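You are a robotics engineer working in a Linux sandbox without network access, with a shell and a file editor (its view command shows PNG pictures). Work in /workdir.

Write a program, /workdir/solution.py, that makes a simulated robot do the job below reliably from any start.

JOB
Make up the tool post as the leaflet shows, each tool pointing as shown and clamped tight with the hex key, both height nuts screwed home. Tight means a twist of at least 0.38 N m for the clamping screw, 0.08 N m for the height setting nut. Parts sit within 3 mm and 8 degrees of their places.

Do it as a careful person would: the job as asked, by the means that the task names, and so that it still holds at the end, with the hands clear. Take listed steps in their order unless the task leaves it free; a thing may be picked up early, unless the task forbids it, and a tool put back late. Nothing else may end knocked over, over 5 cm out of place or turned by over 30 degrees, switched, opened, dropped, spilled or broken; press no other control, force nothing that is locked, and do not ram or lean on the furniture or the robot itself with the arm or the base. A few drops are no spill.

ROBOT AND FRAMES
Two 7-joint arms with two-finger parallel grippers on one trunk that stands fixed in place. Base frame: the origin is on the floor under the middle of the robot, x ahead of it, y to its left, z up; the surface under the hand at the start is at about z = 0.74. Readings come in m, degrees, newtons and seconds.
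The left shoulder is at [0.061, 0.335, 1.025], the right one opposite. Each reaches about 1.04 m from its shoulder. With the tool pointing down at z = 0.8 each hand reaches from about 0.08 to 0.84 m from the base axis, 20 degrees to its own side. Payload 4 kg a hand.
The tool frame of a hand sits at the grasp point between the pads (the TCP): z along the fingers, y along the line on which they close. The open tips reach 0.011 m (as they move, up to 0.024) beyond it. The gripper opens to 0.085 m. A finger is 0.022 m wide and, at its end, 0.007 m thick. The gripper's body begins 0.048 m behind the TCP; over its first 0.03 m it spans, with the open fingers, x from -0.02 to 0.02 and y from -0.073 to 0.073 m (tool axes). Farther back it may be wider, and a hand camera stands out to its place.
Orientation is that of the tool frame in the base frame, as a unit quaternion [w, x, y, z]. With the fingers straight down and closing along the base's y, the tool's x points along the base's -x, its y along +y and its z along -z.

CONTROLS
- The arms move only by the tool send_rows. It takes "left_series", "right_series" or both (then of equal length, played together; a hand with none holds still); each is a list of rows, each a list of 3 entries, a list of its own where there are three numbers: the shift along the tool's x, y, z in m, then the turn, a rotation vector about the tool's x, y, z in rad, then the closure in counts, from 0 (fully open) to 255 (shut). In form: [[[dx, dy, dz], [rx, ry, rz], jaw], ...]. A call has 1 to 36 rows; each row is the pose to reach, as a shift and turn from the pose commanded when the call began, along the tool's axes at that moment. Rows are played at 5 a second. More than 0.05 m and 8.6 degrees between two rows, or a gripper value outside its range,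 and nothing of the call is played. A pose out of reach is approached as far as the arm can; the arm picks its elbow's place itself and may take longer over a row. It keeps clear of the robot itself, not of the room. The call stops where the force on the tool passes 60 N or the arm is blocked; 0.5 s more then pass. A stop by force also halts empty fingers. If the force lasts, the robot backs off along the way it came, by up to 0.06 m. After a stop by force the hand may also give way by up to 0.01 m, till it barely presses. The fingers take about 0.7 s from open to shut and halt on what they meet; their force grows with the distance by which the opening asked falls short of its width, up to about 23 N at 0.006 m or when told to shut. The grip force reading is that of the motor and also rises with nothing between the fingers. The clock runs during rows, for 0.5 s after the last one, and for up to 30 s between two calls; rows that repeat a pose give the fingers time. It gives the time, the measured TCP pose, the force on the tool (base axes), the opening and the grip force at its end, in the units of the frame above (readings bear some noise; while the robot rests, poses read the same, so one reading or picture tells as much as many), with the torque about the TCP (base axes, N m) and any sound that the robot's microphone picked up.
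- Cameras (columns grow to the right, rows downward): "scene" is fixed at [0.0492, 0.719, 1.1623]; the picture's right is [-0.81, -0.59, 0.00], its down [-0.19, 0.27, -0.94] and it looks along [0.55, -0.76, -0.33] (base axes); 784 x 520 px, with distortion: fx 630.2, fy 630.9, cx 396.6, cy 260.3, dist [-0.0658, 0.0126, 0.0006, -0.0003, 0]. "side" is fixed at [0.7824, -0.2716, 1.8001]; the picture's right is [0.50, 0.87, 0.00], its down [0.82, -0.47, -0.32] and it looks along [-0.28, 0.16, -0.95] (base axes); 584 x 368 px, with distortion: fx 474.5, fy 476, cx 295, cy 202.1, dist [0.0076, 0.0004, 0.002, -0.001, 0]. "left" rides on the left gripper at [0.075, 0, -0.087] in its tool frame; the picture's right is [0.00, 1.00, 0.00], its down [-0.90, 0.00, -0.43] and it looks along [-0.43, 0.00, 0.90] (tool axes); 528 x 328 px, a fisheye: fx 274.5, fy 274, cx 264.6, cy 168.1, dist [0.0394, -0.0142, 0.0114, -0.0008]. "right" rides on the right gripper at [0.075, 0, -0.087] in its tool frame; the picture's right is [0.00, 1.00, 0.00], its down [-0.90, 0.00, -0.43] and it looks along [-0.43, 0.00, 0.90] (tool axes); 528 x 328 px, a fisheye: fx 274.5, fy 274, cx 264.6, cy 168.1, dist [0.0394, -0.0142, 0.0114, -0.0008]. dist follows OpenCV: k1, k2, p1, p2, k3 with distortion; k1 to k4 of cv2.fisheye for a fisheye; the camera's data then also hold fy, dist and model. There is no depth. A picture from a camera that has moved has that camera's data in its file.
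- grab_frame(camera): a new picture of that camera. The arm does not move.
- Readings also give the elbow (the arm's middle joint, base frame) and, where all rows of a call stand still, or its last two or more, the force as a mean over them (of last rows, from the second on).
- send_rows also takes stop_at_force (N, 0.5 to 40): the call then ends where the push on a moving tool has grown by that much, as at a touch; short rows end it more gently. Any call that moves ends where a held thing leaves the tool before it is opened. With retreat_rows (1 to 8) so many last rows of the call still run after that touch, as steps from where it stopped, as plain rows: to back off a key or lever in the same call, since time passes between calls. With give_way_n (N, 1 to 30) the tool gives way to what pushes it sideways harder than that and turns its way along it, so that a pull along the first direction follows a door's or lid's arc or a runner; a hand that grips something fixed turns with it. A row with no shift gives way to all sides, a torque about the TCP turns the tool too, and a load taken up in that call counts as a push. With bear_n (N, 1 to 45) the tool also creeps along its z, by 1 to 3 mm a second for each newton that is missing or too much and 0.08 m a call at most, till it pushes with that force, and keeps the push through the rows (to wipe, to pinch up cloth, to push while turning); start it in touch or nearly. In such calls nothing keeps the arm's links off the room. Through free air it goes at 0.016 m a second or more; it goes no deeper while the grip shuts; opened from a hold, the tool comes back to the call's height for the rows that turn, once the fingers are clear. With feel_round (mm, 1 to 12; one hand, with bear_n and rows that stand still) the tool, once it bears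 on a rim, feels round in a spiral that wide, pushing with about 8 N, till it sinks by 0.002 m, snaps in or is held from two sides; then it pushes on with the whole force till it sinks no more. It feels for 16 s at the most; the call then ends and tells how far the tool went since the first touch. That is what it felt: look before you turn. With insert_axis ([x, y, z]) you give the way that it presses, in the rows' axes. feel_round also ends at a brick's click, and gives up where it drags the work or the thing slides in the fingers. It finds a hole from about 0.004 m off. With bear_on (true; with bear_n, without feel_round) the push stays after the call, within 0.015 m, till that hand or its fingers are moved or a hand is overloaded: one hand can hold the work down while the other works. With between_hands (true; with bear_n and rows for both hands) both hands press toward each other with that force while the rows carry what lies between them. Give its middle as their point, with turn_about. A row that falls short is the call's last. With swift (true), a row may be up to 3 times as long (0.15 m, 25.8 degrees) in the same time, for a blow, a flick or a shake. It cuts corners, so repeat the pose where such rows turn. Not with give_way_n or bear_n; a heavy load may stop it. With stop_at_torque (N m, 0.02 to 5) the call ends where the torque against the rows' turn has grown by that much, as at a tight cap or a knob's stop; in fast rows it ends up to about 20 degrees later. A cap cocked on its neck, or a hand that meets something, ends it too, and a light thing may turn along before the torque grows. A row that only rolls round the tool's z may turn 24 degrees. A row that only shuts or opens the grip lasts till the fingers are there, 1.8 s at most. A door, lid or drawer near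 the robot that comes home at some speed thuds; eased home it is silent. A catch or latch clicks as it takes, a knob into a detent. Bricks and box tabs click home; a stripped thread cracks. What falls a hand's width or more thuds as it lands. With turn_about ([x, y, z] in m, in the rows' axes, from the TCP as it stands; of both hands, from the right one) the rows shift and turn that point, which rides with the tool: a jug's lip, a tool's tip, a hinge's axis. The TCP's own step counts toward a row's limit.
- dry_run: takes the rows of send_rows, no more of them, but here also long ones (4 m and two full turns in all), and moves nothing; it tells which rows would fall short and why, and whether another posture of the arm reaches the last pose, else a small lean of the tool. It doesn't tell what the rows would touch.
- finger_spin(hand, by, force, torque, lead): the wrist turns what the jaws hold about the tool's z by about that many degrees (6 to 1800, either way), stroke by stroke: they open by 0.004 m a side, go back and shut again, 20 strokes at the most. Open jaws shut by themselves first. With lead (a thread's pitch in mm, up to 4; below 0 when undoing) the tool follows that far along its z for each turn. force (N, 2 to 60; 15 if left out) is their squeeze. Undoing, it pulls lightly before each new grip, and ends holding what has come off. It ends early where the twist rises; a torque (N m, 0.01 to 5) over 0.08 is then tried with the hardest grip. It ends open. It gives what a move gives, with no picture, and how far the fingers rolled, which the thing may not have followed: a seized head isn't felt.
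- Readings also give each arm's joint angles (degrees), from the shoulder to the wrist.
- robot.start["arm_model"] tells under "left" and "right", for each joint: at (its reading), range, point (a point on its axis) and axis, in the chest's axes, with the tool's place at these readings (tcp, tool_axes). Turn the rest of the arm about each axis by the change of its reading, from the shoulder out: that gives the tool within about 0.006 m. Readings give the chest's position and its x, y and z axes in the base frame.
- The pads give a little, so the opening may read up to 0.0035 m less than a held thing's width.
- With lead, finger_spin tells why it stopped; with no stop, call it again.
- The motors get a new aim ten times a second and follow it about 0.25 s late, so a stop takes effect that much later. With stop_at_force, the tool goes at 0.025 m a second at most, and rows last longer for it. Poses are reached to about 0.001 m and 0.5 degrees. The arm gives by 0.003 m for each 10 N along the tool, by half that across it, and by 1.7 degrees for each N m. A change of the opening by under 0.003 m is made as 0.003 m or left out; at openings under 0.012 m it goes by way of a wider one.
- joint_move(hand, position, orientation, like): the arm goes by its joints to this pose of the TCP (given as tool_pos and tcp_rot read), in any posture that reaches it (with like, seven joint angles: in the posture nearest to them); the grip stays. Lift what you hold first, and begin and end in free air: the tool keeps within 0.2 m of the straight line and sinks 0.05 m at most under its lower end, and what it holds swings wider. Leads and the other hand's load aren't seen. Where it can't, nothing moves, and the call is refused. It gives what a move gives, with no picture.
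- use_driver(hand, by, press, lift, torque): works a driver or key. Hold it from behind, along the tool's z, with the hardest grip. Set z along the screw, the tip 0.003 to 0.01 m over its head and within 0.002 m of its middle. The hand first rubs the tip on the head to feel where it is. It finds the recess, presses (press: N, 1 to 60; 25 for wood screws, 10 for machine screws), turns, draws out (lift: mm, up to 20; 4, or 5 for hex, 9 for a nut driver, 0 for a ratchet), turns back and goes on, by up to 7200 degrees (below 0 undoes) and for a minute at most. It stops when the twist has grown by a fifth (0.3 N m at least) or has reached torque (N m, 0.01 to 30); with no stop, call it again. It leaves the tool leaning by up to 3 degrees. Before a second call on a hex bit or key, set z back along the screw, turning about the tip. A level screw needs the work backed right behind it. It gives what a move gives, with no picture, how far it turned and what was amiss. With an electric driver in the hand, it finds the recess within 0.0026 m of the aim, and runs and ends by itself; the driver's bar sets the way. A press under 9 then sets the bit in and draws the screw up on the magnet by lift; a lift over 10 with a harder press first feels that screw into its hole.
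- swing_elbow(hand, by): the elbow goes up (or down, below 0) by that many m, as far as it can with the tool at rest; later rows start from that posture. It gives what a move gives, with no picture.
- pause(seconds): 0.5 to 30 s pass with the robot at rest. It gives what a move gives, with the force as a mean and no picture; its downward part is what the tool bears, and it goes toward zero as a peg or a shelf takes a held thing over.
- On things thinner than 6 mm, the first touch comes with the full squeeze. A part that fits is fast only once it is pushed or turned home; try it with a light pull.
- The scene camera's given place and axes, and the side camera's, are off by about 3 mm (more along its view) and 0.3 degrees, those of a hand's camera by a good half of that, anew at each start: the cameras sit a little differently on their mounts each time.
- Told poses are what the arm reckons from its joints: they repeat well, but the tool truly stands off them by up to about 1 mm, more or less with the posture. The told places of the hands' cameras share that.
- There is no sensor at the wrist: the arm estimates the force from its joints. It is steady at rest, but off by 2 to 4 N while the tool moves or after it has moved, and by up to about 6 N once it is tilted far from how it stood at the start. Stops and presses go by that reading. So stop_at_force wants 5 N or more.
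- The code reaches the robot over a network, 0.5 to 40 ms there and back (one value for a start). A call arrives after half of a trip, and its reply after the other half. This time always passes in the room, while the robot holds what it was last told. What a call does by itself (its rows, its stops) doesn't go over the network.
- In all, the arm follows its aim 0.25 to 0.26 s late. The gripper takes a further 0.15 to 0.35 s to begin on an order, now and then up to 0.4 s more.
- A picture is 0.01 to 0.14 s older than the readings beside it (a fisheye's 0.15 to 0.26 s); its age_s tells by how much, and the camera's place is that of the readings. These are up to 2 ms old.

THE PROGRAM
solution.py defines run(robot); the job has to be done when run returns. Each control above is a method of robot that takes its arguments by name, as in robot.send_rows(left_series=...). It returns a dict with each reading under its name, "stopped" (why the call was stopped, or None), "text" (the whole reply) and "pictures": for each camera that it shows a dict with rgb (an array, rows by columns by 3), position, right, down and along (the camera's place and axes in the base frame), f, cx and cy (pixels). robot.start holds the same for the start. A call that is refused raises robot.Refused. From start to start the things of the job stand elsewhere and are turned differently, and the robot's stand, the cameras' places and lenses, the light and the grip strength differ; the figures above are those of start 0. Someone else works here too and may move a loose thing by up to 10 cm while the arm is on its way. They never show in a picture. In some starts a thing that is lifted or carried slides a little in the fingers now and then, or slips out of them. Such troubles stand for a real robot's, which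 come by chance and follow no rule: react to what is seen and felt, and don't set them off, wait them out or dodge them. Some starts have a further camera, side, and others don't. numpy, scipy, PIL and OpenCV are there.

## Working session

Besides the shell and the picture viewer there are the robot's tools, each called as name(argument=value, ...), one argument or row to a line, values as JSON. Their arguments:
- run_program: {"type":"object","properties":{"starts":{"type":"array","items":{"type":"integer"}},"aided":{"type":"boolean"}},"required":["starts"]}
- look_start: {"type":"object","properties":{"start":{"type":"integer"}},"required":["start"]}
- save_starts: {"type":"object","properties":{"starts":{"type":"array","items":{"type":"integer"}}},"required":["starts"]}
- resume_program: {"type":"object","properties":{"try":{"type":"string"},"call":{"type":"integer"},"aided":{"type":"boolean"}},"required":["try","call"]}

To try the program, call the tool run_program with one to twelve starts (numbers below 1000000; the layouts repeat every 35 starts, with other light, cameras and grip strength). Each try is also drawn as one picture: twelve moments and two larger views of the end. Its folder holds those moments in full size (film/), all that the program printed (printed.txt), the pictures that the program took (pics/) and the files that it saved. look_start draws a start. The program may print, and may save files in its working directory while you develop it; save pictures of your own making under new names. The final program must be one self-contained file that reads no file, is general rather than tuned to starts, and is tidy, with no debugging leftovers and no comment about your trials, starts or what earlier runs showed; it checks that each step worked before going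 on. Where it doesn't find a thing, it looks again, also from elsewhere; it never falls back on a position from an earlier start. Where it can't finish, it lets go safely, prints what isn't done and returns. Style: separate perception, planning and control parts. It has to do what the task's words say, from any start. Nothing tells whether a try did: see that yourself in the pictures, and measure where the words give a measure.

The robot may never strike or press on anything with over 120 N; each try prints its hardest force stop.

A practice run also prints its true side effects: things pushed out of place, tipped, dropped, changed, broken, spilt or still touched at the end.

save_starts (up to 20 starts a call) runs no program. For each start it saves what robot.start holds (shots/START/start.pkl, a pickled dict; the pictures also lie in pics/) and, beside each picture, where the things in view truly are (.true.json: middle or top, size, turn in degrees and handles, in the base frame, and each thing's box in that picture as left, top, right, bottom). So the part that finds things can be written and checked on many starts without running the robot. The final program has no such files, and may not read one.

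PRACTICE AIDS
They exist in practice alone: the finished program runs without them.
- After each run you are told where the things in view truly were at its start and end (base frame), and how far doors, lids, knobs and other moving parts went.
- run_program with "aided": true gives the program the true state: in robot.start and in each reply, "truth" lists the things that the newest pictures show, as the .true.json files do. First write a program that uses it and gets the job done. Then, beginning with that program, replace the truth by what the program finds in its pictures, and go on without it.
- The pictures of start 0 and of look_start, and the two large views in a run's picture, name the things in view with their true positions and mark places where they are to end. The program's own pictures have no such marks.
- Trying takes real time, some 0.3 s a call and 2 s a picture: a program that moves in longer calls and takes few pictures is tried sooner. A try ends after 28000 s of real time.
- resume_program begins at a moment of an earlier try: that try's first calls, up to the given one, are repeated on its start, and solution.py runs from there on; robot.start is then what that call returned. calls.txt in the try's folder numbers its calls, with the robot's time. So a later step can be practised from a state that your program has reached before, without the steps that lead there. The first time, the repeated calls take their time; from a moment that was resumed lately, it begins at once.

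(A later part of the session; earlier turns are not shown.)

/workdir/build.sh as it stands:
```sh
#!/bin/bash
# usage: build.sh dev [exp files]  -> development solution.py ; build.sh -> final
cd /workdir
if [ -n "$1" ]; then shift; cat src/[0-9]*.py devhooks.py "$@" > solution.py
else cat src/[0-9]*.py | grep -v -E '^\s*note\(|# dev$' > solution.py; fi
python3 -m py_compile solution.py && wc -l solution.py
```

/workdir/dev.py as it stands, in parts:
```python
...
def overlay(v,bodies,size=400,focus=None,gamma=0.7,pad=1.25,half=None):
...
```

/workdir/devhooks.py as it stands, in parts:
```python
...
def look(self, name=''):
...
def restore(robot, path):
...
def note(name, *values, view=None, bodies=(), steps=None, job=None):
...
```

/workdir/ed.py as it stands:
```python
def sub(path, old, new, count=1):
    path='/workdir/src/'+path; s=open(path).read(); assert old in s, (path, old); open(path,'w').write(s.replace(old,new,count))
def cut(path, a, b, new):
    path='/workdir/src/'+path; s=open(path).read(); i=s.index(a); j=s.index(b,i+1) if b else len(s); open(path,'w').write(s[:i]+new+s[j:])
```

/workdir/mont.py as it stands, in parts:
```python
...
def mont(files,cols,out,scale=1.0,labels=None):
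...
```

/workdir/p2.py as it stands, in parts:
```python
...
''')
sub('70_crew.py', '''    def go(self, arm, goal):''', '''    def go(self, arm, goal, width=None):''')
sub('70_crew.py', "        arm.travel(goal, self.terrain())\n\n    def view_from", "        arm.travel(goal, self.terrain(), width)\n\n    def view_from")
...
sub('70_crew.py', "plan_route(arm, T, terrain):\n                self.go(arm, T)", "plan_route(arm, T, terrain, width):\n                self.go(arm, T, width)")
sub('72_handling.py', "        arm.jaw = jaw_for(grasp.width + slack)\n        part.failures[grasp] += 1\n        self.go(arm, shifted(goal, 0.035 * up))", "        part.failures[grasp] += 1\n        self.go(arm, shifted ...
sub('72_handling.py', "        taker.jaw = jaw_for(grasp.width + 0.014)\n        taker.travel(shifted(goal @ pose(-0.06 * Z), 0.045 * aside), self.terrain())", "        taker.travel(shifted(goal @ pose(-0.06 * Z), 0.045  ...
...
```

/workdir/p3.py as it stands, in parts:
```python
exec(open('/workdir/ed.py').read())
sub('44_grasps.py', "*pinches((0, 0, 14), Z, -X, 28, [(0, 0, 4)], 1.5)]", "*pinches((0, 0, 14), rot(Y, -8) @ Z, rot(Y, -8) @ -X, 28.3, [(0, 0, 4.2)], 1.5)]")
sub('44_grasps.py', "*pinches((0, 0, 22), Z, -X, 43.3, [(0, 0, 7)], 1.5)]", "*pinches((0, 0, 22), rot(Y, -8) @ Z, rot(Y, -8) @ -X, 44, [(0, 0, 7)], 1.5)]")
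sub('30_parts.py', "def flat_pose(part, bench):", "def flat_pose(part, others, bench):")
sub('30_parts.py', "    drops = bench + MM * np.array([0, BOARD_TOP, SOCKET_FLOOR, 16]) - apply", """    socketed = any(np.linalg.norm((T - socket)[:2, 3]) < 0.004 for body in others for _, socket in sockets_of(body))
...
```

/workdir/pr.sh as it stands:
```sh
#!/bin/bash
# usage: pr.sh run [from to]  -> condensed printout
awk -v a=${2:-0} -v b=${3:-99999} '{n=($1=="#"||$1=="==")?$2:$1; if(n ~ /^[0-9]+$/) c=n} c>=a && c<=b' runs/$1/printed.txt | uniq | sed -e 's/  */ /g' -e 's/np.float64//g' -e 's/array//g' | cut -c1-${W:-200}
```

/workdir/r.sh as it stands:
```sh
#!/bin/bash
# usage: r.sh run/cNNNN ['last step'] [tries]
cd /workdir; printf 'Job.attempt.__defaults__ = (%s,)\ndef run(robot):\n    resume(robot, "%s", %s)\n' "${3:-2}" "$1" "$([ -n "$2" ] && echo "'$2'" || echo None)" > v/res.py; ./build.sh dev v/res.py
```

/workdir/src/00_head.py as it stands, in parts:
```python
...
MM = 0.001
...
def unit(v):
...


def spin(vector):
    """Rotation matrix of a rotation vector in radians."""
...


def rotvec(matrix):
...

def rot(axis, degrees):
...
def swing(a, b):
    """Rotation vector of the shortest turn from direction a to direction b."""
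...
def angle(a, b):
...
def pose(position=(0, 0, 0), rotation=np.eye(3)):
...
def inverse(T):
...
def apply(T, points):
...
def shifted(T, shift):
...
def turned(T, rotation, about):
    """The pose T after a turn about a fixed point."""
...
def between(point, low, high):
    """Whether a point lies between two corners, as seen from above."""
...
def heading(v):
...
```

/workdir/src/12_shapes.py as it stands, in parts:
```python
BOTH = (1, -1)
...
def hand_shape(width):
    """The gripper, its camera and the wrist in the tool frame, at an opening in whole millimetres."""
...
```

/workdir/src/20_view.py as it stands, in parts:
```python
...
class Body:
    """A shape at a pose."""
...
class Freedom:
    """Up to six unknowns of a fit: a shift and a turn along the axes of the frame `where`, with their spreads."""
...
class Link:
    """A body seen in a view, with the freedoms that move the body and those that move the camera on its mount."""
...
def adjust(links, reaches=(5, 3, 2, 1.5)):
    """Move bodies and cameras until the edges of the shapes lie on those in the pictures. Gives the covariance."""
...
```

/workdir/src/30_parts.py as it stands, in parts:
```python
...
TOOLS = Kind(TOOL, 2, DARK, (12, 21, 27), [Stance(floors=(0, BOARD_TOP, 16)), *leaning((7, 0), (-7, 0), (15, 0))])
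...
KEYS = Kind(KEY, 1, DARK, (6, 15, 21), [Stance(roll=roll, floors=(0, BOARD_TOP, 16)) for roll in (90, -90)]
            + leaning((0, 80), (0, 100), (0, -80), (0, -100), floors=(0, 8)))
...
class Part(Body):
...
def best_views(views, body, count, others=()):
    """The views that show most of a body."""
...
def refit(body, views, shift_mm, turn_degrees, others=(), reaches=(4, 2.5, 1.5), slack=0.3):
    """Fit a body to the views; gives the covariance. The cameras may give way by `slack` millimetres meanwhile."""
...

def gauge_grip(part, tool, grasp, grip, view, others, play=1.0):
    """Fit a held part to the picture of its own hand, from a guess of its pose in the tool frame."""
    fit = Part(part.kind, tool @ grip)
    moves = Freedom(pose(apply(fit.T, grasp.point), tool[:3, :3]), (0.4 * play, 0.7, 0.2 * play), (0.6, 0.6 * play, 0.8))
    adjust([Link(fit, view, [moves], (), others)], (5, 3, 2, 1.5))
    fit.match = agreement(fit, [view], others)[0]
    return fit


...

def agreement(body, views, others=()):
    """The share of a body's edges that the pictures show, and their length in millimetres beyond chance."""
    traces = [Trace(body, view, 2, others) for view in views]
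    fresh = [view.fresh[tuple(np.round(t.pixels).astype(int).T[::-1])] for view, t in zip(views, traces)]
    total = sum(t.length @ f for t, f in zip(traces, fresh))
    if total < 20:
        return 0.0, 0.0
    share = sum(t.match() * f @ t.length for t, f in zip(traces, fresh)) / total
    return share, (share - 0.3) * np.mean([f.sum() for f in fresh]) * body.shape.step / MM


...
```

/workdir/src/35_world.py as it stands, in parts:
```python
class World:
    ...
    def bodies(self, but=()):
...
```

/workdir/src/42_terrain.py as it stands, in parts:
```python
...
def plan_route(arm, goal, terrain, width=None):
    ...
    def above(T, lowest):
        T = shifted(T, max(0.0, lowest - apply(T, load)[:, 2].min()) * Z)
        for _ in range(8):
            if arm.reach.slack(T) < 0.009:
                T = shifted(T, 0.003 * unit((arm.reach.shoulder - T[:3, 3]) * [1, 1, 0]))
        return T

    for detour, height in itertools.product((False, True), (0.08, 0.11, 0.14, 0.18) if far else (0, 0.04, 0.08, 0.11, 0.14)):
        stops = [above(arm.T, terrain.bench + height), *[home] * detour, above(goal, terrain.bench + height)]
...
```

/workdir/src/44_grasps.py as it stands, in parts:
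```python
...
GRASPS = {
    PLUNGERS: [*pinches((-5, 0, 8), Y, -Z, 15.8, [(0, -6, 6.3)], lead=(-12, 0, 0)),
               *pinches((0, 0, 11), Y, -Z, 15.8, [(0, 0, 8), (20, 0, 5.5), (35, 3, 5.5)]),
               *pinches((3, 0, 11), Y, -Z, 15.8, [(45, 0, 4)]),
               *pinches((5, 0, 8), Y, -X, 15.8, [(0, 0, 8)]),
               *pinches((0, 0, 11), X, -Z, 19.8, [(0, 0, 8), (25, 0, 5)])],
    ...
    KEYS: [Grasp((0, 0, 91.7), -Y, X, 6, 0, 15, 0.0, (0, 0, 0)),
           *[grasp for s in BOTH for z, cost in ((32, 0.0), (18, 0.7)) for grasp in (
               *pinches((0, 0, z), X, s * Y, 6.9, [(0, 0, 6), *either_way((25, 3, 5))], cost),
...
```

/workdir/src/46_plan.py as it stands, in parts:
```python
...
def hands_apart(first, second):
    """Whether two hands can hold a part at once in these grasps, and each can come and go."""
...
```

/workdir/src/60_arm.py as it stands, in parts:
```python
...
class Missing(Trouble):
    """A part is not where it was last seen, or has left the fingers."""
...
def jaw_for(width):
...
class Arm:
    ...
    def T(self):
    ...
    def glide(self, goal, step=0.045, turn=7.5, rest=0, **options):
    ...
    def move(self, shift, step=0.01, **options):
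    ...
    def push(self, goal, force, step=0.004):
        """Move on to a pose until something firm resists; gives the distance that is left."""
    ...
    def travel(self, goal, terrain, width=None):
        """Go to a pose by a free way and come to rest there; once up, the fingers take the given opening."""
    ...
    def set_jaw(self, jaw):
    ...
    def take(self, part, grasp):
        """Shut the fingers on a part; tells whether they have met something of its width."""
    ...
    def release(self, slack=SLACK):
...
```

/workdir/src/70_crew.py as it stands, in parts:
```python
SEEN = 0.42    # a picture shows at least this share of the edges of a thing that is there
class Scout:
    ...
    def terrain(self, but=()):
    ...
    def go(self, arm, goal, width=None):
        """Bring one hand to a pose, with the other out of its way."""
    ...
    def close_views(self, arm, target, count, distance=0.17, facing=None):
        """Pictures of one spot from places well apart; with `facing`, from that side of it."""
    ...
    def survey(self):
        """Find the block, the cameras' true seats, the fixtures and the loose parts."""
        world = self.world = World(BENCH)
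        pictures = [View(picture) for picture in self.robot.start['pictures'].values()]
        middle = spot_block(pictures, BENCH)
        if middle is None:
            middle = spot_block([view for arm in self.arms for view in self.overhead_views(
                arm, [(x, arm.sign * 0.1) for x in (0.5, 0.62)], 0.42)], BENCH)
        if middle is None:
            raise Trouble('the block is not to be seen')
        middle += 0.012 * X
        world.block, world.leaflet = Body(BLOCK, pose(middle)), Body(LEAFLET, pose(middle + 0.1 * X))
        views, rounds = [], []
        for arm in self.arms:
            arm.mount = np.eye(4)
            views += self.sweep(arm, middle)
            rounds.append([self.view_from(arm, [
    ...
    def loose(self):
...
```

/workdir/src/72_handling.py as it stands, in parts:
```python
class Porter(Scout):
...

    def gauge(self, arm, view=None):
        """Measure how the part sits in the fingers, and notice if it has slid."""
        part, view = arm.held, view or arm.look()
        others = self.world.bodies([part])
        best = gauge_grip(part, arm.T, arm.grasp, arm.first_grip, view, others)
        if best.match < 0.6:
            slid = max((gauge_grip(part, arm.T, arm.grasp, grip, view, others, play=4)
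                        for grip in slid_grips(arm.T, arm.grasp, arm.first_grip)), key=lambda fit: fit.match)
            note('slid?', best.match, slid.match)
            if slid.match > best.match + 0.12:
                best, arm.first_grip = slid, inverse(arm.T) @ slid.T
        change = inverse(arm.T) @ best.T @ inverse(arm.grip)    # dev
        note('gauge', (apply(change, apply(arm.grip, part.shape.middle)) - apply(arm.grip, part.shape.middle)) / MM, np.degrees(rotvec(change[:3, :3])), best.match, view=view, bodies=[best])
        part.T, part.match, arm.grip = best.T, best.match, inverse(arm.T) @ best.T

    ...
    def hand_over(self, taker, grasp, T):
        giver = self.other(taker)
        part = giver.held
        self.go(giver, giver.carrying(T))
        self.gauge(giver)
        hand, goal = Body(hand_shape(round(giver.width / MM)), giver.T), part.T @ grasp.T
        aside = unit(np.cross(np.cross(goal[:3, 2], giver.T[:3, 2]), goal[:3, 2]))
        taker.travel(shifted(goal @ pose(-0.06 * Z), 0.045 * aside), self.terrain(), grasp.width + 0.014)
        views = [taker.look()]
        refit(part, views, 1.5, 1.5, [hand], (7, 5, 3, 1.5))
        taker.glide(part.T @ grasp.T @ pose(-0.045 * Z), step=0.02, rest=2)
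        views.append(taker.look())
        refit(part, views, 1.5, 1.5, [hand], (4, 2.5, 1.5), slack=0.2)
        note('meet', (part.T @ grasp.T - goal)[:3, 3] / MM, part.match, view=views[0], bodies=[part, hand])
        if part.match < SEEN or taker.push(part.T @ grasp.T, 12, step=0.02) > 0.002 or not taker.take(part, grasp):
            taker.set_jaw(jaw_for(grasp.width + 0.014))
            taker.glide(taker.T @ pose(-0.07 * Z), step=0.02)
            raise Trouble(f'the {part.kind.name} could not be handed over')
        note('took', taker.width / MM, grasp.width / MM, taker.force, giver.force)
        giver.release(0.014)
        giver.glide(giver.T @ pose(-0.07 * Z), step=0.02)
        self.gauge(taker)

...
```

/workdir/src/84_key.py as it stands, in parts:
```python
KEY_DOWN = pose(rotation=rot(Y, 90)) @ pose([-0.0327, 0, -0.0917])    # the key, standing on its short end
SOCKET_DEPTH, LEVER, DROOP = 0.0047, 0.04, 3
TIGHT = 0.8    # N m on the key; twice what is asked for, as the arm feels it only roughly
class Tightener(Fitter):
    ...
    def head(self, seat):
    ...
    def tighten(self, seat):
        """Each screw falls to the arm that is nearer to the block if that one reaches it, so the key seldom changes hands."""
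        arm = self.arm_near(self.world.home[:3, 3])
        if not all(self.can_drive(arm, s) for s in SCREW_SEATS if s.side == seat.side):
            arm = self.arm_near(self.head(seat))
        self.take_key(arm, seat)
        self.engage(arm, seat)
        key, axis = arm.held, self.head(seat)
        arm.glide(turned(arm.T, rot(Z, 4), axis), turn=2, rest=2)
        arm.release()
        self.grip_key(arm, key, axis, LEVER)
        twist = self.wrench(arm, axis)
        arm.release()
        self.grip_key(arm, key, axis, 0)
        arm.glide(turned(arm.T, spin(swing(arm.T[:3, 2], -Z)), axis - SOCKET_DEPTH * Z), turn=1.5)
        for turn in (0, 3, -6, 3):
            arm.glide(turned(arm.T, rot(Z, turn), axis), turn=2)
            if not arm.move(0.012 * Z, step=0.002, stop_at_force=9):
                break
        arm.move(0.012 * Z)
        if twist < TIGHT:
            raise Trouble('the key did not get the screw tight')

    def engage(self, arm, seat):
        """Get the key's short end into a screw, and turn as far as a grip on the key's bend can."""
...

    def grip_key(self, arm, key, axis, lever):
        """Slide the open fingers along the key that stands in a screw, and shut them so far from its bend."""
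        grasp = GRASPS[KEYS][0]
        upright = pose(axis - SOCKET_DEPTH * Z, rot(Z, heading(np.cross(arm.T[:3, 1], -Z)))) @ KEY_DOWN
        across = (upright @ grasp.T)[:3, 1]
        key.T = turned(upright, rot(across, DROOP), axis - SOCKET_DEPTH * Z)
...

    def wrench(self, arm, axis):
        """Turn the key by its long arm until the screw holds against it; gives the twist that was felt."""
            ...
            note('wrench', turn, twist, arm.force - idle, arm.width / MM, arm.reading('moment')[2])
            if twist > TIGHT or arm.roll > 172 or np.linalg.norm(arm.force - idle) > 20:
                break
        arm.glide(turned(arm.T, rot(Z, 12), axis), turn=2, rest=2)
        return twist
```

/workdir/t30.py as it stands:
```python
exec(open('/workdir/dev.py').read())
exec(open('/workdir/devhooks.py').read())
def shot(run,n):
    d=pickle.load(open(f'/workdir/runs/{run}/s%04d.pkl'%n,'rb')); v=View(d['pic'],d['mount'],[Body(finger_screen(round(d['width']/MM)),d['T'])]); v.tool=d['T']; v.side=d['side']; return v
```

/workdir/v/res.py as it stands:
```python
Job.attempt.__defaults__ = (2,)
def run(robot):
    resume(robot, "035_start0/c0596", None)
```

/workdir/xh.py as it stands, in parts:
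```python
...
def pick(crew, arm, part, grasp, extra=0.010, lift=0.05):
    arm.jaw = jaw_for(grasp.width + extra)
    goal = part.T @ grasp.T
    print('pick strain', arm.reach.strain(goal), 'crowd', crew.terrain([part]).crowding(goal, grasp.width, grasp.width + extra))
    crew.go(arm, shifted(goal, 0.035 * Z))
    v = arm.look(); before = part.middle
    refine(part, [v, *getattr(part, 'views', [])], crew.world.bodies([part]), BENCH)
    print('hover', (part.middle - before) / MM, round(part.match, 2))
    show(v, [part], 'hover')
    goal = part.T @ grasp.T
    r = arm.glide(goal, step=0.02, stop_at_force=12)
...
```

View /workdir/v/a.png

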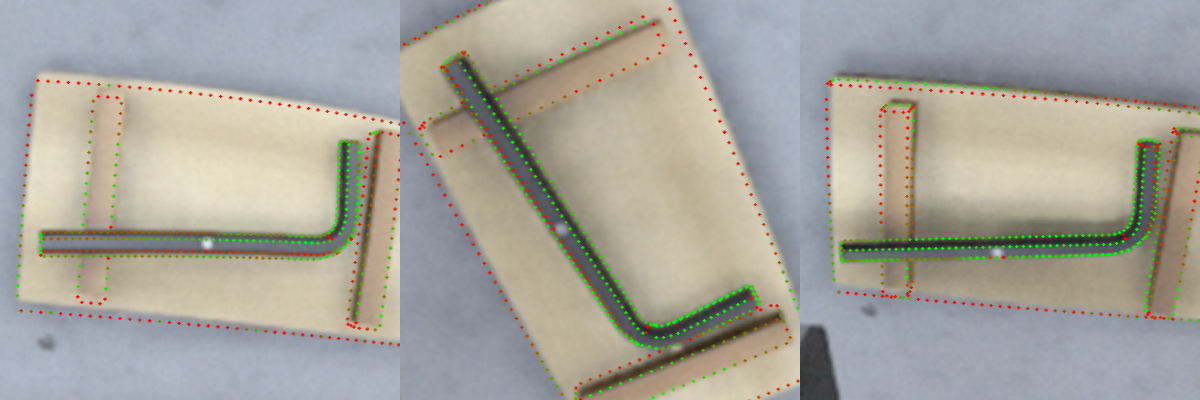

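```bash
cd /workdir && cat > p4.py <<'EOF'
exec(open('/workdir/ed.py').read())
cut('30_parts.py', "def gauge_grip(", "def agreement(", '''def gauge_grip(part, tool, grasp, grip, views, others, play):
    """Fit a held part to pictures, from a guess of its pose in the tool frame; it can give most in the pads' plane."""
    fit = Part(part.kind, tool @ grip)
    moves = Freedom(pose(apply(fit.T, grasp.point), tool[:3, :3]), (0.4 * play, 0.7, 0.2 * play), (0.5, 0.5 * play, 0.7))
    adjust([Link(fit, view, [moves], (), others) for view in views], (5, 3, 2, 1.5))
    fit.match = agreement(fit, views, others)[0]
    return fit


def slid_grips(tool, grasp, grip):
    """Guesses of a grip after the part has slid down between the pads, or swung about them."""
    down = unit(-tool[2, :3] * [1, 0, 1])
    return [shifted(turned(grip, rot(Y, turn), apply(grip, grasp.point)), drop * MM * down)
            for drop in (-3, 0, 3, 6, 9) for turn in (0, -6, 6, -13, 13, -22, 22)]


''')
cut('72_handling.py', "    def gauge(", "        change = inverse", '''    def gauge(self, arm, *views):
        """Measure how the part sits in the fingers, and notice if it has slid.

        A hand's own camera sees a long part edge on, and cannot tell that; the other hand's can.
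        """
        part, views = arm.held, views or [arm.look()]
        across = views[0].arm is not arm
        others = self.world.bodies([part]) + [Body(hand_shape(round(arm.width / MM)), arm.T)] * across
        best = gauge_grip(part, arm.T, arm.grasp, arm.first_grip, views, others, play=3 if across else 1)
        if best.match < 0.65 and (across or part.kind not in (TOOLS, KEYS)):
            slid = max((gauge_grip(part, arm.T, arm.grasp, grip, views, others, play=4)
                        for grip in slid_grips(arm.T, arm.grasp, arm.first_grip)), key=lambda fit: fit.match)
            note('slid?', best.match, slid.match)
            if slid.match > best.match + 0.12:
                best, arm.first_grip = slid, inverse(arm.T) @ slid.T
''')
sub('72_handling.py', "best.match, view=view, bodies=[best])", "best.match, view=views[0], bodies=[best, *others[-1:]])")
cut('72_handling.py', "        self.gauge(giver)\n", "        if part.match < SEEN or taker.push", '''        goal = part.T @ grasp.T
        aside = unit(np.cross(np.cross(goal[:3, 2], giver.T[:3, 2]), goal[:3, 2]))
        taker.travel(shifted(goal @ pose(-0.07 * Z), 0.05 * aside), self.terrain(), grasp.width + 0.03)
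        views = [taker.look()]
        taker.glide(goal @ pose(-0.055 * Z), step=0.02, rest=2)
        self.gauge(giver, *views, taker.look())
        taker.set_jaw(jaw_for(grasp.width + 0.014))
''')
sub('72_handling.py', "        if part.match < SEEN or taker.push(part.T @ grasp.T, 12, step=0.02) > 0.002", "        taker.glide(part.T @ grasp.T @ pose(-0.045 * Z), step=0.02)\n        if part.match < SEEN or taker.push(part.T @ grasp.T, 12, step=0.02) > 0.002")
sub('44_grasps.py', "for z, cost in ((32, 0.0), (18, 0.7)) for", "for z, cost in ((32, 0.0), (18, 0.7), (46, 0.7)) for")
sub('70_crew.py', "        world = self.world\n        for part in self.loose():\n            others = world.bodies([part])\n", """        world = self.world
        for body in world.fixtures:
            if between(body.middle, low, high):
                refit(body, best_views(views, body, 5), (1.5, 1.5, 0.01), (0.01, 0.01, 1), world.bodies([body]), (7, 4, 2.5, 1.5))
        for part in self.loose():
            others = world.bodies([part])
""")
EOF
python3 p4.py; cat > t33.py <<'EOF'
exec(open('/workdir/t30.py').read())
job=restore(None,'037_start0/c0752'); L,R=job.arms
key=L.held; vg=shot('037_start0',756); vs=[shot('037_start0',n) for n in (759,761)]
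others=[Body(hand_shape(6),vg.tool)]
b=gauge_grip(key,vg.tool,L.grasp,L.first_grip,vs,others,3)
def d(b):
    c=inverse(vg.tool)@b.T@inverse(L.first_grip); return (apply(c,apply(L.first_grip,L.grasp.point))-apply(L.first_grip,L.grasp.point))/MM, np.degrees(rotvec(c[:3,:3])), round(b.match,2), angle(b.T[:3,2],Z)
print(d(b))
fits=sorted((gauge_grip(key,vg.tool,L.grasp,g,vs,others,4) for g in slid_grips(vg.tool,L.grasp,L.first_grip)),key=lambda f:-f.match)
for f in fits[:8]: print(d(f))
mont([overlay(v,[x]+others) for x in (b,fits[0]) for v in vs],4,'v/a.png',0.8)
for s in (1,-1):
  for z in (46,): print([hands_apart(g,GRASPS[KEYS][0]) for g in GRASPS[KEYS] if abs(g.point[2]-z*MM)<1e-6])
EOF
python3 t33.py
```

```text
(array([ 1.72,  0.37, -0.08]), array([ 0.15,  1.58, -0.47]), np.float64(0.18), 113.72791425781054)
(array([-1.31, -0.17, -0.63]), array([ 0.55,  5.4 , -0.15]), np.float64(0.61), 110.9615569793523)
(array([-1.34, -0.16, -0.71]), array([ 0.53,  5.46, -0.12]), np.float64(0.61), 110.92698017590627)
(array([-1.04, -0.67, -0.44]), array([ 0.46,  5.2 , -0.64]), np.float64(0.6), 110.80720353451186)
(array([-0.3 ,  0.09, -0.45]), array([ 0.57,  4.96, -0.7 ]), np.float64(0.57), 110.96403650820383)
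(array([ 0.46, -0.14,  4.29]), array([-0.48,  5.16, -0.13]), np.float64(0.27), 111.1212974022973)
(array([1.73, 0.49, 4.33]), array([-0.6 ,  5.15, -0.59]), np.float64(0.26), 110.83492387699961)
(array([3.67, 0.47, 6.53]), array([-0.13,  0.16,  0.54]), np.float64(0.26), 115.45022499814785)
(array([1.49, 0.11, 6.34]), array([0.27, 4.97, 0.9 ]), np.float64(0.23), 111.9359833951893)
[True, True, True, True, False, False, True, True, True, True, False, False, True, True, True, True]
[True, True, True, True, False, False, True, True, True, True, False, False, True, True, True, True]
```

View /workdir/v/a.png

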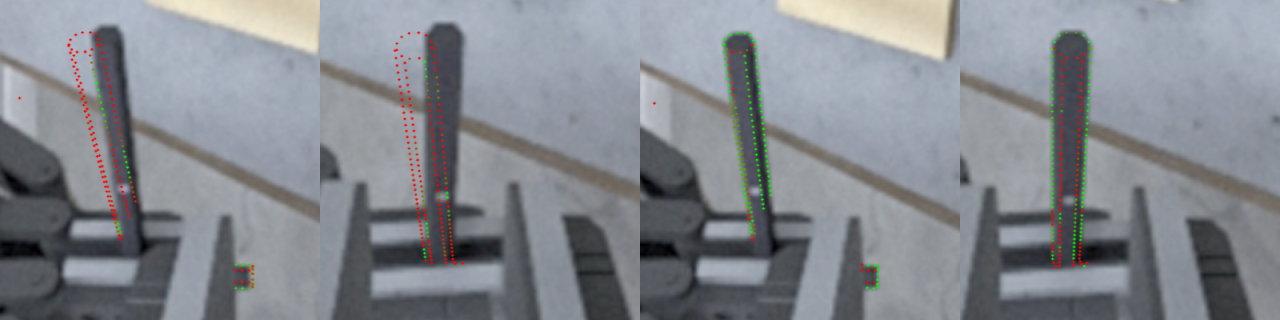

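```bash
cd /workdir && cat > p5.py <<'EOF'
exec(open('/workdir/ed.py').read())
sub('84_key.py', "SOCKET_DEPTH, LEVER, DROOP = 0.0047, 0.04, 3", "SOCKET_DEPTH, LEVER = 0.0047, 0.055")
cut('84_key.py', "        self.engage(arm, seat)\n", "        if twist < TIGHT:", '''        self.engage(arm, seat)
        key, axis = arm.held, self.head(seat)
        arm.glide(turned(arm.T, rot(Z, 4), axis), turn=2, rest=2)
        self.stand_key(arm, axis)
        tool = key.T @ arm.grasp.T
        self.grip_key(arm, key, turned(tool, rot(tool[:3, 1], -math.degrees(LEVER / 0.27)), axis + 0.3 * Z))
        twist = self.wrench(arm, axis)
        self.stand_key(arm, axis)
        self.withdraw_key(arm, key, axis)
''')
cut('84_key.py', "    def grip_key(", "    def wrench(", '''    def stand_key(self, arm, axis):
        """Let go of the key, which stays standing in its screw."""
        key = arm.held
        key.T = pose(axis - SOCKET_DEPTH * Z, rot(Z, heading(np.cross(arm.T[:3, 1], -Z)))) @ KEY_DOWN
        arm.release()

    def grip_key(self, arm, key, tool):
        arm.glide(tool, step=0.01, rest=2)
        taken = arm.take(key, GRASPS[KEYS][0])
        note('key grip', arm.width / MM, arm.force)
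        if not taken:
            arm.release()
            arm.move(0.03 * Z)
            raise Missing(key)

    def withdraw_key(self, arm, key, axis):
        """See how the key leans in its screw, take it squarely by the bend again, and draw it out."""
        arm.move(0.025 * Z)
        tip, across = axis - SOCKET_DEPTH * Z, key.T[:3, 1]
        views = [view for sign in BOTH for view in self.close_views(arm, key.middle, 1, 0.16, unit(sign * across + 0.3 * Z))]
        fits = [Part(KEYS, turned(key.T, rot(Z, yaw) @ rot(across, lean), tip)) for yaw in (-4, 0, 4) for lean in (-4, 0, 4)]
        for fit in fits:
            refit(fit, views, 1.5, 2, self.world.bodies([key]), (6, 4, 2.5, 1.5))
        best = max(fits, key=lambda fit: fit.match)
        note('standing', (apply(best.T @ inverse(KEY_DOWN), np.zeros(3)) - tip) / MM, np.degrees(rotvec((inverse(key.T) @ best.T)[:3, :3])), best.match, view=views[0], bodies=[best])
        key.T = best.T
        if best.match < SEEN:
            raise Missing(key)
        tool = key.T @ GRASPS[KEYS][0].T
        tool = turned(tool, spin(swing(tool[:3, 1], tool[:3, 1] * [1, 1, 0])), tool[:3, 3])
        self.go(arm, shifted(tool, 0.03 * Z), 0.018)
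        self.grip_key(arm, key, tool)
        arm.grip = arm.first_grip = inverse(arm.grasp.T)
        arm.glide(turned(arm.T, spin(swing(arm.T[:3, 2], -Z)), tip), turn=1.5)
        for turn in (0, 3, -6, 3):
            arm.glide(turned(arm.T, rot(Z, turn), axis), turn=2)
            if not arm.move(0.012 * Z, step=0.002, stop_at_force=9):
                break
        arm.move(0.012 * Z)

''')
sub('84_key.py', "np.linalg.norm(arm.force - idle) > 20", "np.linalg.norm((arm.force - idle)[:2]) > 18")
sub('84_key.py', "        arm.glide(turned(arm.T, rot(Z, 12), axis), turn=2, rest=2)\n", """        for _ in range(8):
            arm.glide(turned(arm.T, rot(Z, 3), axis), turn=2, rest=2)
            note('ease', np.cross(arm.T[:3, 3] - axis, arm.force - idle)[2], arm.force - idle, arm.width / MM)
            if np.cross(arm.T[:3, 3] - axis, arm.force - idle)[2] < 0.12:
                break
""")
EOF
python3 p5.py; ./r.sh 037_start0/c0661
```

```text
2645 solution.py
```

resume_program(
  try="037_start0",
  call=661,
  aided=true,
)

```text
start 0: the program ran to its end; ended at 2829 s after 425 calls; force stops 0; side effects: none; picture: runs/038_start0/film.png
truly, at the start (base frame, m): locking plunger middle [0.632, -0.467, 0.748], turned -72.0 degrees; cam spindle middle [0.452, -0.312, 0.762], turned 132.0 degrees; spare tool holder middle [0.464, -0.202, 0.773], turned 150.0 degrees; spare turning tool middle [0.689, -0.305, 0.755], turned 101.0 degrees; locking plunger middle [0.728, 0.095, 0.748], turned -130.0 degrees; cam spindle middle [0.58, 0.175, 0.773], turned -90.0 degrees; spare tool holder middle [0.521, 0.354, 0.768], turned 85.0 degrees; spare turning tool middle [0.676, 0.309, 0.755], turned 155.0 degrees; clamping screw middle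 [0.582, -0.258, 0.765], turned -89.0 degrees; clamping screw middle [0.595, -0.309, 0.754], turned 133.0 degrees; height setting nut middle [0.485, -0.386, 0.755], turned 1.0 degrees; clamping screw middle [0.58, 0.23, 0.765], turned -90.0 degrees; clamping screw middle [0.612, 0.281, 0.754], turned -158.0 degrees; height setting nut middle [0.645, 0.1, 0.755], turned 53.0 degrees; large hex key middle [0.482, -0.057, 0.759], turned -95.0 degrees; second holder board middle [0.605, 0.225, 0.759], turned -90.0 degrees
truly, at the end (base frame, m): cam spindle middle [0.652, -0.041, 0.81], turned 88.0 degrees; spare tool holder middle [0.65, -0.079, 0.798], turned -93.0 degrees; spare turning tool middle [0.642, -0.086, 0.786], turned -92.0 degrees; cam spindle middle [0.654, 0.001, 0.81], turned 148.0 degrees; spare tool holder middle [0.655, 0.041, 0.798], turned 87.0 degrees; spare turning tool middle [0.665, 0.047, 0.786], turned 86.0 degrees; clamping screw middle [0.676, -0.089, 0.806], turned -73.0 degrees; clamping screw middle [0.624, -0.087, 0.806], turned -135.0 degrees; height setting nut middle [0.651, -0.075, 0.832], turned 153.0 degrees; clamping screw middle [0.629, 0.051, 0.806], turned -121.0 degrees; clamping screw middle [0.681, 0.048, 0.806], turned 104.0 degrees; height setting nut middle [0.655, 0.037, 0.832], turned -98.0 degrees; first holder board middle [0.607, -0.253, 0.759], turned -89.0 degrees
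tilt 0 0.0 
   1015 plan nut 0.04 pick l g1 tilt0 | place l g1 tilt0
   1019 hover [ 0.25 -0.06 -0.  ] 0.67 TRUE [-0.27  0.06 -0.53] yaw 53.0 -81 tilt 0 0.1 
   1021 took 20.5 21.8 22.9 
   1023 slid? 0.6 0.6 
   1023 gauge [-0.5   0.59 -0.02] [-0.62 -0.4   0.01] 0.6 TRUE [-0.25  0.28  0.16] yaw 53.0 -81 tilt 0 0.7 
   1023 plan nut 0.03 place l g1 tilt0
   1027 block [-2.91  0.28 -0.  ] 0.67 
   1027 slid? 0.57 0.58 
   1027 gauge [-0.15 -0.38  0.14] [ 0.42  0.03 -0.  ] 0.57 TRUE [-0.58 -0.5   0.09] yaw 74.0 -61 tilt 0 0.3 
   1032 nut [ 0.2  55.63 83.21] 0.0 [-1.5 -0.8  3.8] [ 0.1 -1.6 -0.3] 
   1037 block [ 0.65 -0.19 -0.  ] 0.66 
  # 1039 2497.8 finger_spin ['fingers rolled: 960.0', 'strokes: 6'] [1.2 1.2 0.7]
  # 1040 2568.8 finger_spin ['fingers rolled: 900.0', 'strokes: 6'] [ 1.5 -1.2  0.3]
  # 1041 2591.9 finger_spin ['fingers rolled: 45.0', 'strokes: 2', 'stopped: the twist at the wrist rose to the torque asked for'] [ 1.   0.6 -0.6]
  # 1045 2597.9 send_rows ['stopped in row 7 (left hand): force'] [2.1 0.6 2.8]
   1046 height 0.26 [1.  1.3 8.1] 
== 1047 fit the right nut 0 t 2599.7 wall 655 cpu 41
   1047 plan nut 0.22 pick r g1 tilt0 | place r g1 tilt0
   1057 inspect nut [-0.24  0.3  -0.07] 0.78 TRUE [-0.11  0.37 -0.46] yaw 1.0 -1 tilt 0 0.1 
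   1057 plan nut 0.23 pick r g1 tilt0 | place r g1 tilt0
   1060 hover [-0.09  0.17  0.  ] 0.81 TRUE [-0.13  0.24 -0.46] yaw 1.0 -1 tilt 0 0.2 
   1062 took 20.5 21.8 23.3 
   1064 slid? 0.59 0.6 
   1064 gauge [ 0.29 -0.29 -0.07] [0.73 0.03 0.  ] 0.59 TRUE [-0.33 -0.32  0.48] yaw 0.0 -1 tilt 0 0.7 
   1064 plan nut 0.01 place r g1 tilt0
   1068 block [-0.41 -0.11 -0.  ] 0.7 
   1068 slid? 0.48 0.61 
   1068 gauge [-1.74  0.47  3.98] [-0.9   1.01  0.  ] 0.61 TRUE [-0.12 -0.62  1.  ] yaw -61.0 -62 tilt 0 1.4 
   1073 nut [  0.64 -55.2   81.59] 0.0 [-0.8 -1.4  5.5] [ 1.1 -1.  -0.1] 
  # 1075 2721.5 finger_spin ['fingers rolled: 920.0', 'strokes: 6'] [-0.2  0.8  0.5]
  # 1076 2793.0 finger_spin ['fingers rolled: 900.0', 'strokes: 6'] [ 0.3  0.7 -0.3]
  # 1077 2816.3 finger_spin ['fingers rolled: 55.0', 'strokes: 2', 'stopped: the twist at the wrist rose to the torque asked for'] [ 0.5 -1.5  0.3]
  # 1081 2822.4 send_rows ['stopped in row 7 (right hand): force'] [0.  0.5 1.2]
   1082 height -0.13 [-1.9 -0.8  8. ] 
== 1083 put the block back 0 t 2824.2 wall 821 cpu 46
== 1083 take the left hand away 0 t 2824.2 wall 821 cpu 46
== 1083 take the right hand away 0 t 2824.2 wall 821 cpu 46
The tool post is made up.
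```

```bash
cd /workdir && W=170 ./pr.sh 038_start0 661 1015 | grep -v -E 'force'"'"']|slid\?| plan '
```

```text
== 661 tighten the far left screw 0 t 1761.7 wall 135 cpu 2
 669 inspect key [-0.18 -0.28 0.01] 0.82 TRUE [3.03 0.51 0.04] yaw -95.0 -5 tilt 0 90.0 
 673 hover [ 0.42 -0.28 0.05] 0.71 TRUE [2.8 0.81 0.02] yaw -95.0 -5 tilt 0 90.0 
 675 took 7.3 6.9 22.5 
 677 gauge [-0.04 0.78 -0. ] [-0.22 -0. 0.09] 0.54 TRUE [2.22 0.57 0.06] yaw -95.0 -5 tilt 0 90.2 
 685 gauge [ 1.27 -1.09 -0.08] [0.08 0.11 0.49] 0.75 TRUE [-0.16 -7.99 0.34] yaw 161.0 -82 tilt 55 115.0 
 689 took 6.0 6.0 [0.8 0.1 0.6] [-2.6 0.4 0.2] 
 692 gauge [0.05 0.12 0. ] [ 0.04 -0.06 0.39] 0.71 TRUE [-0.15 -8.04 0.48] yaw 161.0 -82 tilt 55 115.3 
 697 block [-0.57 0.51 0. ] 0.62 
 697 gauge [ 0.58 -0.62 0.5 ] [-0.26 0.59 -0.09] 0.57 TRUE [0.7 0.1 0.02] yaw 46.0 36 tilt 90 89.3 
 # 699 1839.2 use_driver ['turned: 5.0', 'stopped: the grip bears no more twist'] [ 2.5 -1.8 -1.8]
 699 driven [0.74 0.49 4.24] -44.7 [ 2.5 -1.8 -1.8] 6.0 
 703 key grip 6.0 [ 0.6 -1.1 -2.3] 
 704 wrench 2.5 0.09 [ 1.9 -0.8 1. ] 6.0 0.06 
 705 wrench 5.0 0.1 [ 2.8 -0.7 2.2] 6.0 0.11 
 706 wrench 7.5 0.16 [ 3.4 -1.8 2.8] 6.0 0.11 
 707 wrench 10.0 0.31 [ 3.3 -2.4 3.8] 6.5 0.26 
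 708 wrench 12.5 0.35 [ 6.4 -2.2 4.2] 6.5 0.18 
 709 wrench 15.0 0.41 [ 8.1 -3.1 5.1] 6.5 0.14 
 710 wrench 17.5 0.38 [ 8.4 -2.8 7.1] 6.5 0.27 
 711 wrench 20.0 0.38 [ 8.4 -3.1 8.8] 6.5 0.15 
 712 wrench 22.5 0.52 [ 9.7 -5.8 10.8] 6.5 0.35 
 713 wrench 25.0 0.98 [ 11.6 -10.1 11.2] 7.3 0.39 
 714 ease 0.44 [ 9.1 -6.8 12.1] 6.5 
 715 ease 0.29 [ 8.1 -3.9 10.9] 6.0 
 716 ease 0.26 [ 7.6 -3.2 9.6] 6.0 
 717 ease 0.13 [ 4.8 -1.1 8.6] 6.5 
 718 ease 0.07 [5.6 0.4 7.6] 6.5 
 727 standing [0.19 0.12 0.55] [ 1.5 -4.53 -1.33] 0.71 TRUE [ 0.67 0.27 -2.46] yaw 18.0 2 tilt 91 85.5 
 731 key grip 6.0 [ 4. 0. -0.7] 
== 735 tighten the near left screw 0 t 1891.3 wall 222 cpu 8
 738 block [-0.12 -0.34 0. ] 0.71 
 738 gauge [-0.15 -0.1 -0.06] [-0.44 -0.13 -0.28] 0.63 TRUE [0.87 0.76 0.43] yaw 45.0 -89 tilt 91 90.3 
 # 740 1917.2 use_driver ['turned: 5.0', 'stopped: the grip bears no more twist'] [ 0.7 -2.4 -0.3]
 740 driven [ 0.43 -1.04 3.87] -5.5 [ 0.7 -2.4 -0.3] 6.5 
 744 key grip 6.0 [1.4 0.7 1.2] 
 745 wrench 2.5 0.12 [ 0.6 -2.6 0.2] 6.0 0.15 
 746 wrench 5.0 0.39 [-0.8 -4.8 -0.9] 6.5 0.13 
 747 wrench 7.5 0.39 [-0.8 -5. 1. ] 6.5 0.2 
 748 wrench 10.0 0.42 [-1.2 -5.5 0.3] 6.5 0.28 
 749 wrench 12.5 0.36 [-1.4 -4.2 0.4] 6.5 0.38 
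 750 wrench 15.0 0.36 [-2.5 -3.5 2.3] 6.5 0.43 
 751 wrench 17.5 0.43 [-4.1 -4.1 3.1] 6.5 0.42 
 752 wrench 20.0 0.49 [-5.7 -4.4 4. ] 6.5 0.32 
 753 wrench 22.5 0.48 [-6.1 -3.8 6.4] 6.5 0.37 
 754 wrench 25.0 0.7 [-7.8 -6.1 6.6] 6.7 0.45 
 755 wrench 27.5 1.14 [-10.7 -9.4 9.1] 8.0 0.51 
 756 ease 0.54 [-5.4 -8.8 7.2] 6.7 
 757 ease 0.4 [-5.6 -5.3 7.8] 6.0 
 758 ease 0.29 [-5.1 -3.2 6.7] 6.0 
 759 ease 0.22 [-4.5 -2.1 5.7] 6.0 
 760 ease 0.16 [-3.2 -1.5 3.2] 6.0 
 761 ease 0.22 [-3.1 -3. 4.3] 6.0 
 762 ease 0.15 [-3.1 -1.7 4.9] 6.5 
 763 ease 0.03 [-2.5 0.4 5.7] 6.7 
 772 standing [ 0.02 -1.36 0.85] [ 7.38 -4.77 -2.53] 0.64 TRUE [ 0.94 -0.38 -2.64] yaw -27.0 -51 tilt 90 85.1 
 776 key grip 6.0 [-1.5 -1.9 -2.1] 
== 780 tighten the far right screw 0 t 1974.8 wall 282 cpu 10
 787 gauge [ 0.38 1.29 -0.73] [-0.08 -0.53 -0.13] 0.64 TRUE [ 0.23 -9.5 0.74] yaw 162.0 -81 tilt 55 115.6 
 791 took 7.3 6.9 [-0.9 0.4 1.4] [ 1.7 -1. -0.7] 
 794 gauge [-0.36 -0.07 -0.02] [0.28 0.05 0.08] 0.59 TRUE [ 0.65 -8.62 0.77] yaw 161.0 -81 tilt 55 115.3 
 799 gauge [-0.61 -0.27 -0.09] [0.52 0.13 0.82] 0.48 TRUE [3.95 1.08 0.82] yaw -95.0 -5 tilt 1 90.1 
 810 inspect key [-0.46 0.81 -0.02] 0.81 TRUE [1.94 0.44 0.06] yaw -94.0 -4 tilt 0 90.0 
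 816 hover [ 0.12 0.47 -0.09] 0.88 TRUE [1.93 0. 0.15] yaw -94.0 -4 tilt 0 89.9 
 818 took 7.3 6.9 22.7 
 820 gauge [-0.33 -0.18 0.19] [ 0.35 -0.14 0.58] 0.71 TRUE [ 2.06 -0.48 0.47] yaw -94.0 -4 tilt 0 90.1 
 828 gauge [1.41 0.69 0.14] [-3.28 -0.58 -0.23] 0.67 TRUE [-3.35 -0.27 -0.14] yaw 0.0 117 tilt 55 117.1 
 832 took 6.0 6.0 [-1.7 -0.5 1.6] [ 0.1 0.4 -1.7] 
 835 gauge [-0.22 0.45 -0.12] [-0.14 -0.26 -0.02] 0.66 TRUE [-3.05 0.17 0.1 ] yaw 0.0 117 tilt 54 117.2 
 840 block [ 0.03 -0.44 0. ] 0.68 
 840 gauge [-0.16 0.8 -0. ] [0.28 0.09 0.24] 0.52 TRUE [-0.13 -0.54 -0.33] yaw 90.0 -158 tilt 90 90.1 
 # 842 2098.6 use_driver ['turned: 5.0', 'stopped: the grip bears no more twist'] [-0.6 -0.2 -0.5]
 842 driven [0.37 0.73 4.21] -13.4 [-0.6 -0.2 -0.5] 6.0 
 846 key grip 6.0 [ 1.1 -0.3 0.3] 
 847 wrench 2.5 0.08 [ 1.1 -1. 2.2] 6.0 0.03 
 848 wrench 5.0 0.24 [ 0.8 -2. 2.7] 6.5 0.09 
 849 wrench 7.5 0.27 [ 2. -1.9 3.5] 6.5 0.3 
 850 wrench 10.0 0.33 [ 2.6 -2.9 5.3] 6.5 0.31 
 851 wrench 12.5 0.43 [ 4.8 -4. 4.8] 6.5 0.25 
 852 wrench 15.0 0.44 [ 4.7 -4.4 6.8] 6.5 0.37 
 853 wrench 17.5 0.47 [ 4.6 -5.3 7.3] 6.5 0.11 
 854 wrench 20.0 0.54 [ 7.3 -6.1 7.6] 6.5 0.22 
 855 wrench 22.5 0.56 [ 7.3 -6.6 8.6] 6.5 0.34 
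 856 wrench 25.0 0.98 [ 6.3 -10.7 9.8] 7.3 0.26 
 857 ease 0.5 [ 8. -7.8 8.7] 6.5 
 858 ease 0.37 [ 5. -5.9 8.9] 6.0 
 859 ease 0.31 [ 3.9 -4.9 7.9] 6.5 
 860 ease 0.22 [ 3.5 -3.1 6.4] 6.5 
 861 ease 0.08 [ 2.4 -0.8 5.3] 7.3 
 870 standing [-0.85 1.17 0.66] [ 3.11 -4.78 0.44] 0.7 TRUE [ 0.61 0.31 -2.89] yaw 20.0 27 tilt 91 85.2 
 874 key grip 6.0 [ 0.5 -1. -0.6] 
== 878 tighten the near right screw 0 t 2150.5 wall 400 cpu 19
 881 block [ 0.62 0.45 -0. ] 0.6 
 881 gauge [-0.69 0.42 -0.29] [ 1.02 -0.39 0.78] 0.55 TRUE [-0.47 0.84 0.27] yaw 104.0 -148 tilt 89 90.4 
 # 883 2175.5 use_driver ['turned: 5.0', 'stopped: the grip bears no more twist'] [-0.5 0.8 0.3]
 883 driven [0.72 0.88 4.27] -62.0 [-0.5 0.8 0.3] 6.5 
 887 key grip 6.5 [ 0.8 -0.8 1.9] 
 888 wrench 2.5 0.02 [ 0.4 -0.3 0.3] 6.5 0.26 
 889 wrench 5.0 0.05 [0.9 0.2 2.6] 6.5 0.12 
 890 wrench 7.5 0.09 [1.7 0.2 2.8] 6.5 0.37 
 891 wrench 10.0 0.11 [ 2.1 -0.3 4.7] 6.5 0.26 
 892 wrench 12.5 0.1 [ 1.9 -0.2 4.4] 6.5 0.28 
 893 wrench 15.0 0.16 [ 3.1 -0.2 5.9] 6.5 0.14 
 894 wrench 17.5 0.22 [ 4.1 -0.7 7.1] 6.5 0.27 
 895 wrench 20.0 0.2 [ 3.7 -1.2 9. ] 6.5 0.32 
 896 wrench 22.5 0.39 [ 6.3 -1.3 9.8] 6.7 0.24 
 897 wrench 25.0 0.78 [ 9.9 -1.3 10.8] 7.5 0.44 
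 898 wrench 27.5 0.73 [ 9. -1.5 11.3] 7.5 0.47 
 899 wrench 30.0 0.88 [ 8.6 -2.9 9.6] 8.5 0.5 
 900 ease 0.21 [ 3.8 -1.4 10.5] 7.5 
 901 ease 0.07 [ 1.1 -0.6 9.3] 6.5 
 910 standing [-3.95 1.15 0.56] [-7.65 -4.2 -1.65] 0.69 TRUE [-0.1 0.49 -1.8 ] yaw 75.0 50 tilt 92 85.9 
 914 key grip 6.0 [ 1.4 -0.4 0.8] 
== 918 put the key back 0 t 2227.5 wall 449 cpu 21
 # 919 2230.2 send_rows ['stopped in row 8 (right hand): the held thing left the tool'] [-2. -0.2 -0.5]
put the key back: a key is not where it should be
== 919 put the key back 1 t 2230.2 wall 451 cpu 22
 937 found [('key', ([527.24, -37.17, 750.69]), (0.82))] {} 
 946 inspect key [-0. 0.45 -0.7 ] 0.79 TRUE [-0.15 8.21 -0.37] yaw -139.0 132 tilt 170 81.7 
 950 hover [-0.16 -0.4 0.16] 0.87 TRUE [ 0.01 8.43 -0.46] yaw -139.0 131 tilt 170 82.0 
 952 took 6.0 6.9 21.6 
 954 gauge [-0.27 1.09 0.13] [ 0.4 0.26 -0.4 ] 0.57 TRUE [0.21 8.28 1.17] yaw -139.0 132 tilt 172 82.2 
 963 gauge [-0.37 -0.64 1.07] [0.62 0.17 0.25] 0.51 TRUE [0.51 0.4 4.74] yaw 178.0 85 tilt 167 96.0 
 967 took 6.0 6.0 [-3.3 -0.3 1.2] [ 1. -0.4 -1.1] 
 970 gauge [-0.35 -1.54 -0.26] [ 0.83 -0.36 2.21] 0.68 TRUE [ 1.04 0.48 -0. ] yaw 177.0 85 tilt 155 94.2 
 979 gauge [-0.03 -0.34 1.2 ] [-0.85 1.2 -0.77] 0.69 TRUE [-2.3 -1.27 -0.37] yaw -1.0 113 tilt 50 114.8 
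 983 took 7.3 6.9 [ 1.6 0.4 -2.2] [-3.4 -0.7 1. ] 
 986 gauge [0.02 0.21 0.39] [ 0.09 -0.39 0. ] 0.74 TRUE [-2.37 -0.42 -0.4 ] yaw -1.0 113 tilt 50 115.1 
 991 gauge [-0. 0.01 -0.21] [ 0.23 0.86 -0.16] 0.72 TRUE [ 3. -0.21 -0.34] yaw -94.0 -4 tilt 1 89.1 
 1005 inspect key [ 0.56 -0.2 0.01] 0.87 TRUE [ 2.33 -0.36 0.03] yaw -94.0 -4 tilt 0 90.0 
== 1005 fit the left nut 0 t 2362.7 wall 525 cpu 34
 1015 inspect nut [-0.26 -0.22 0.23] 0.69 TRUE [ 0.01 -0.01 -0.53] yaw 53.0 -2 tilt 0 0.0 
```

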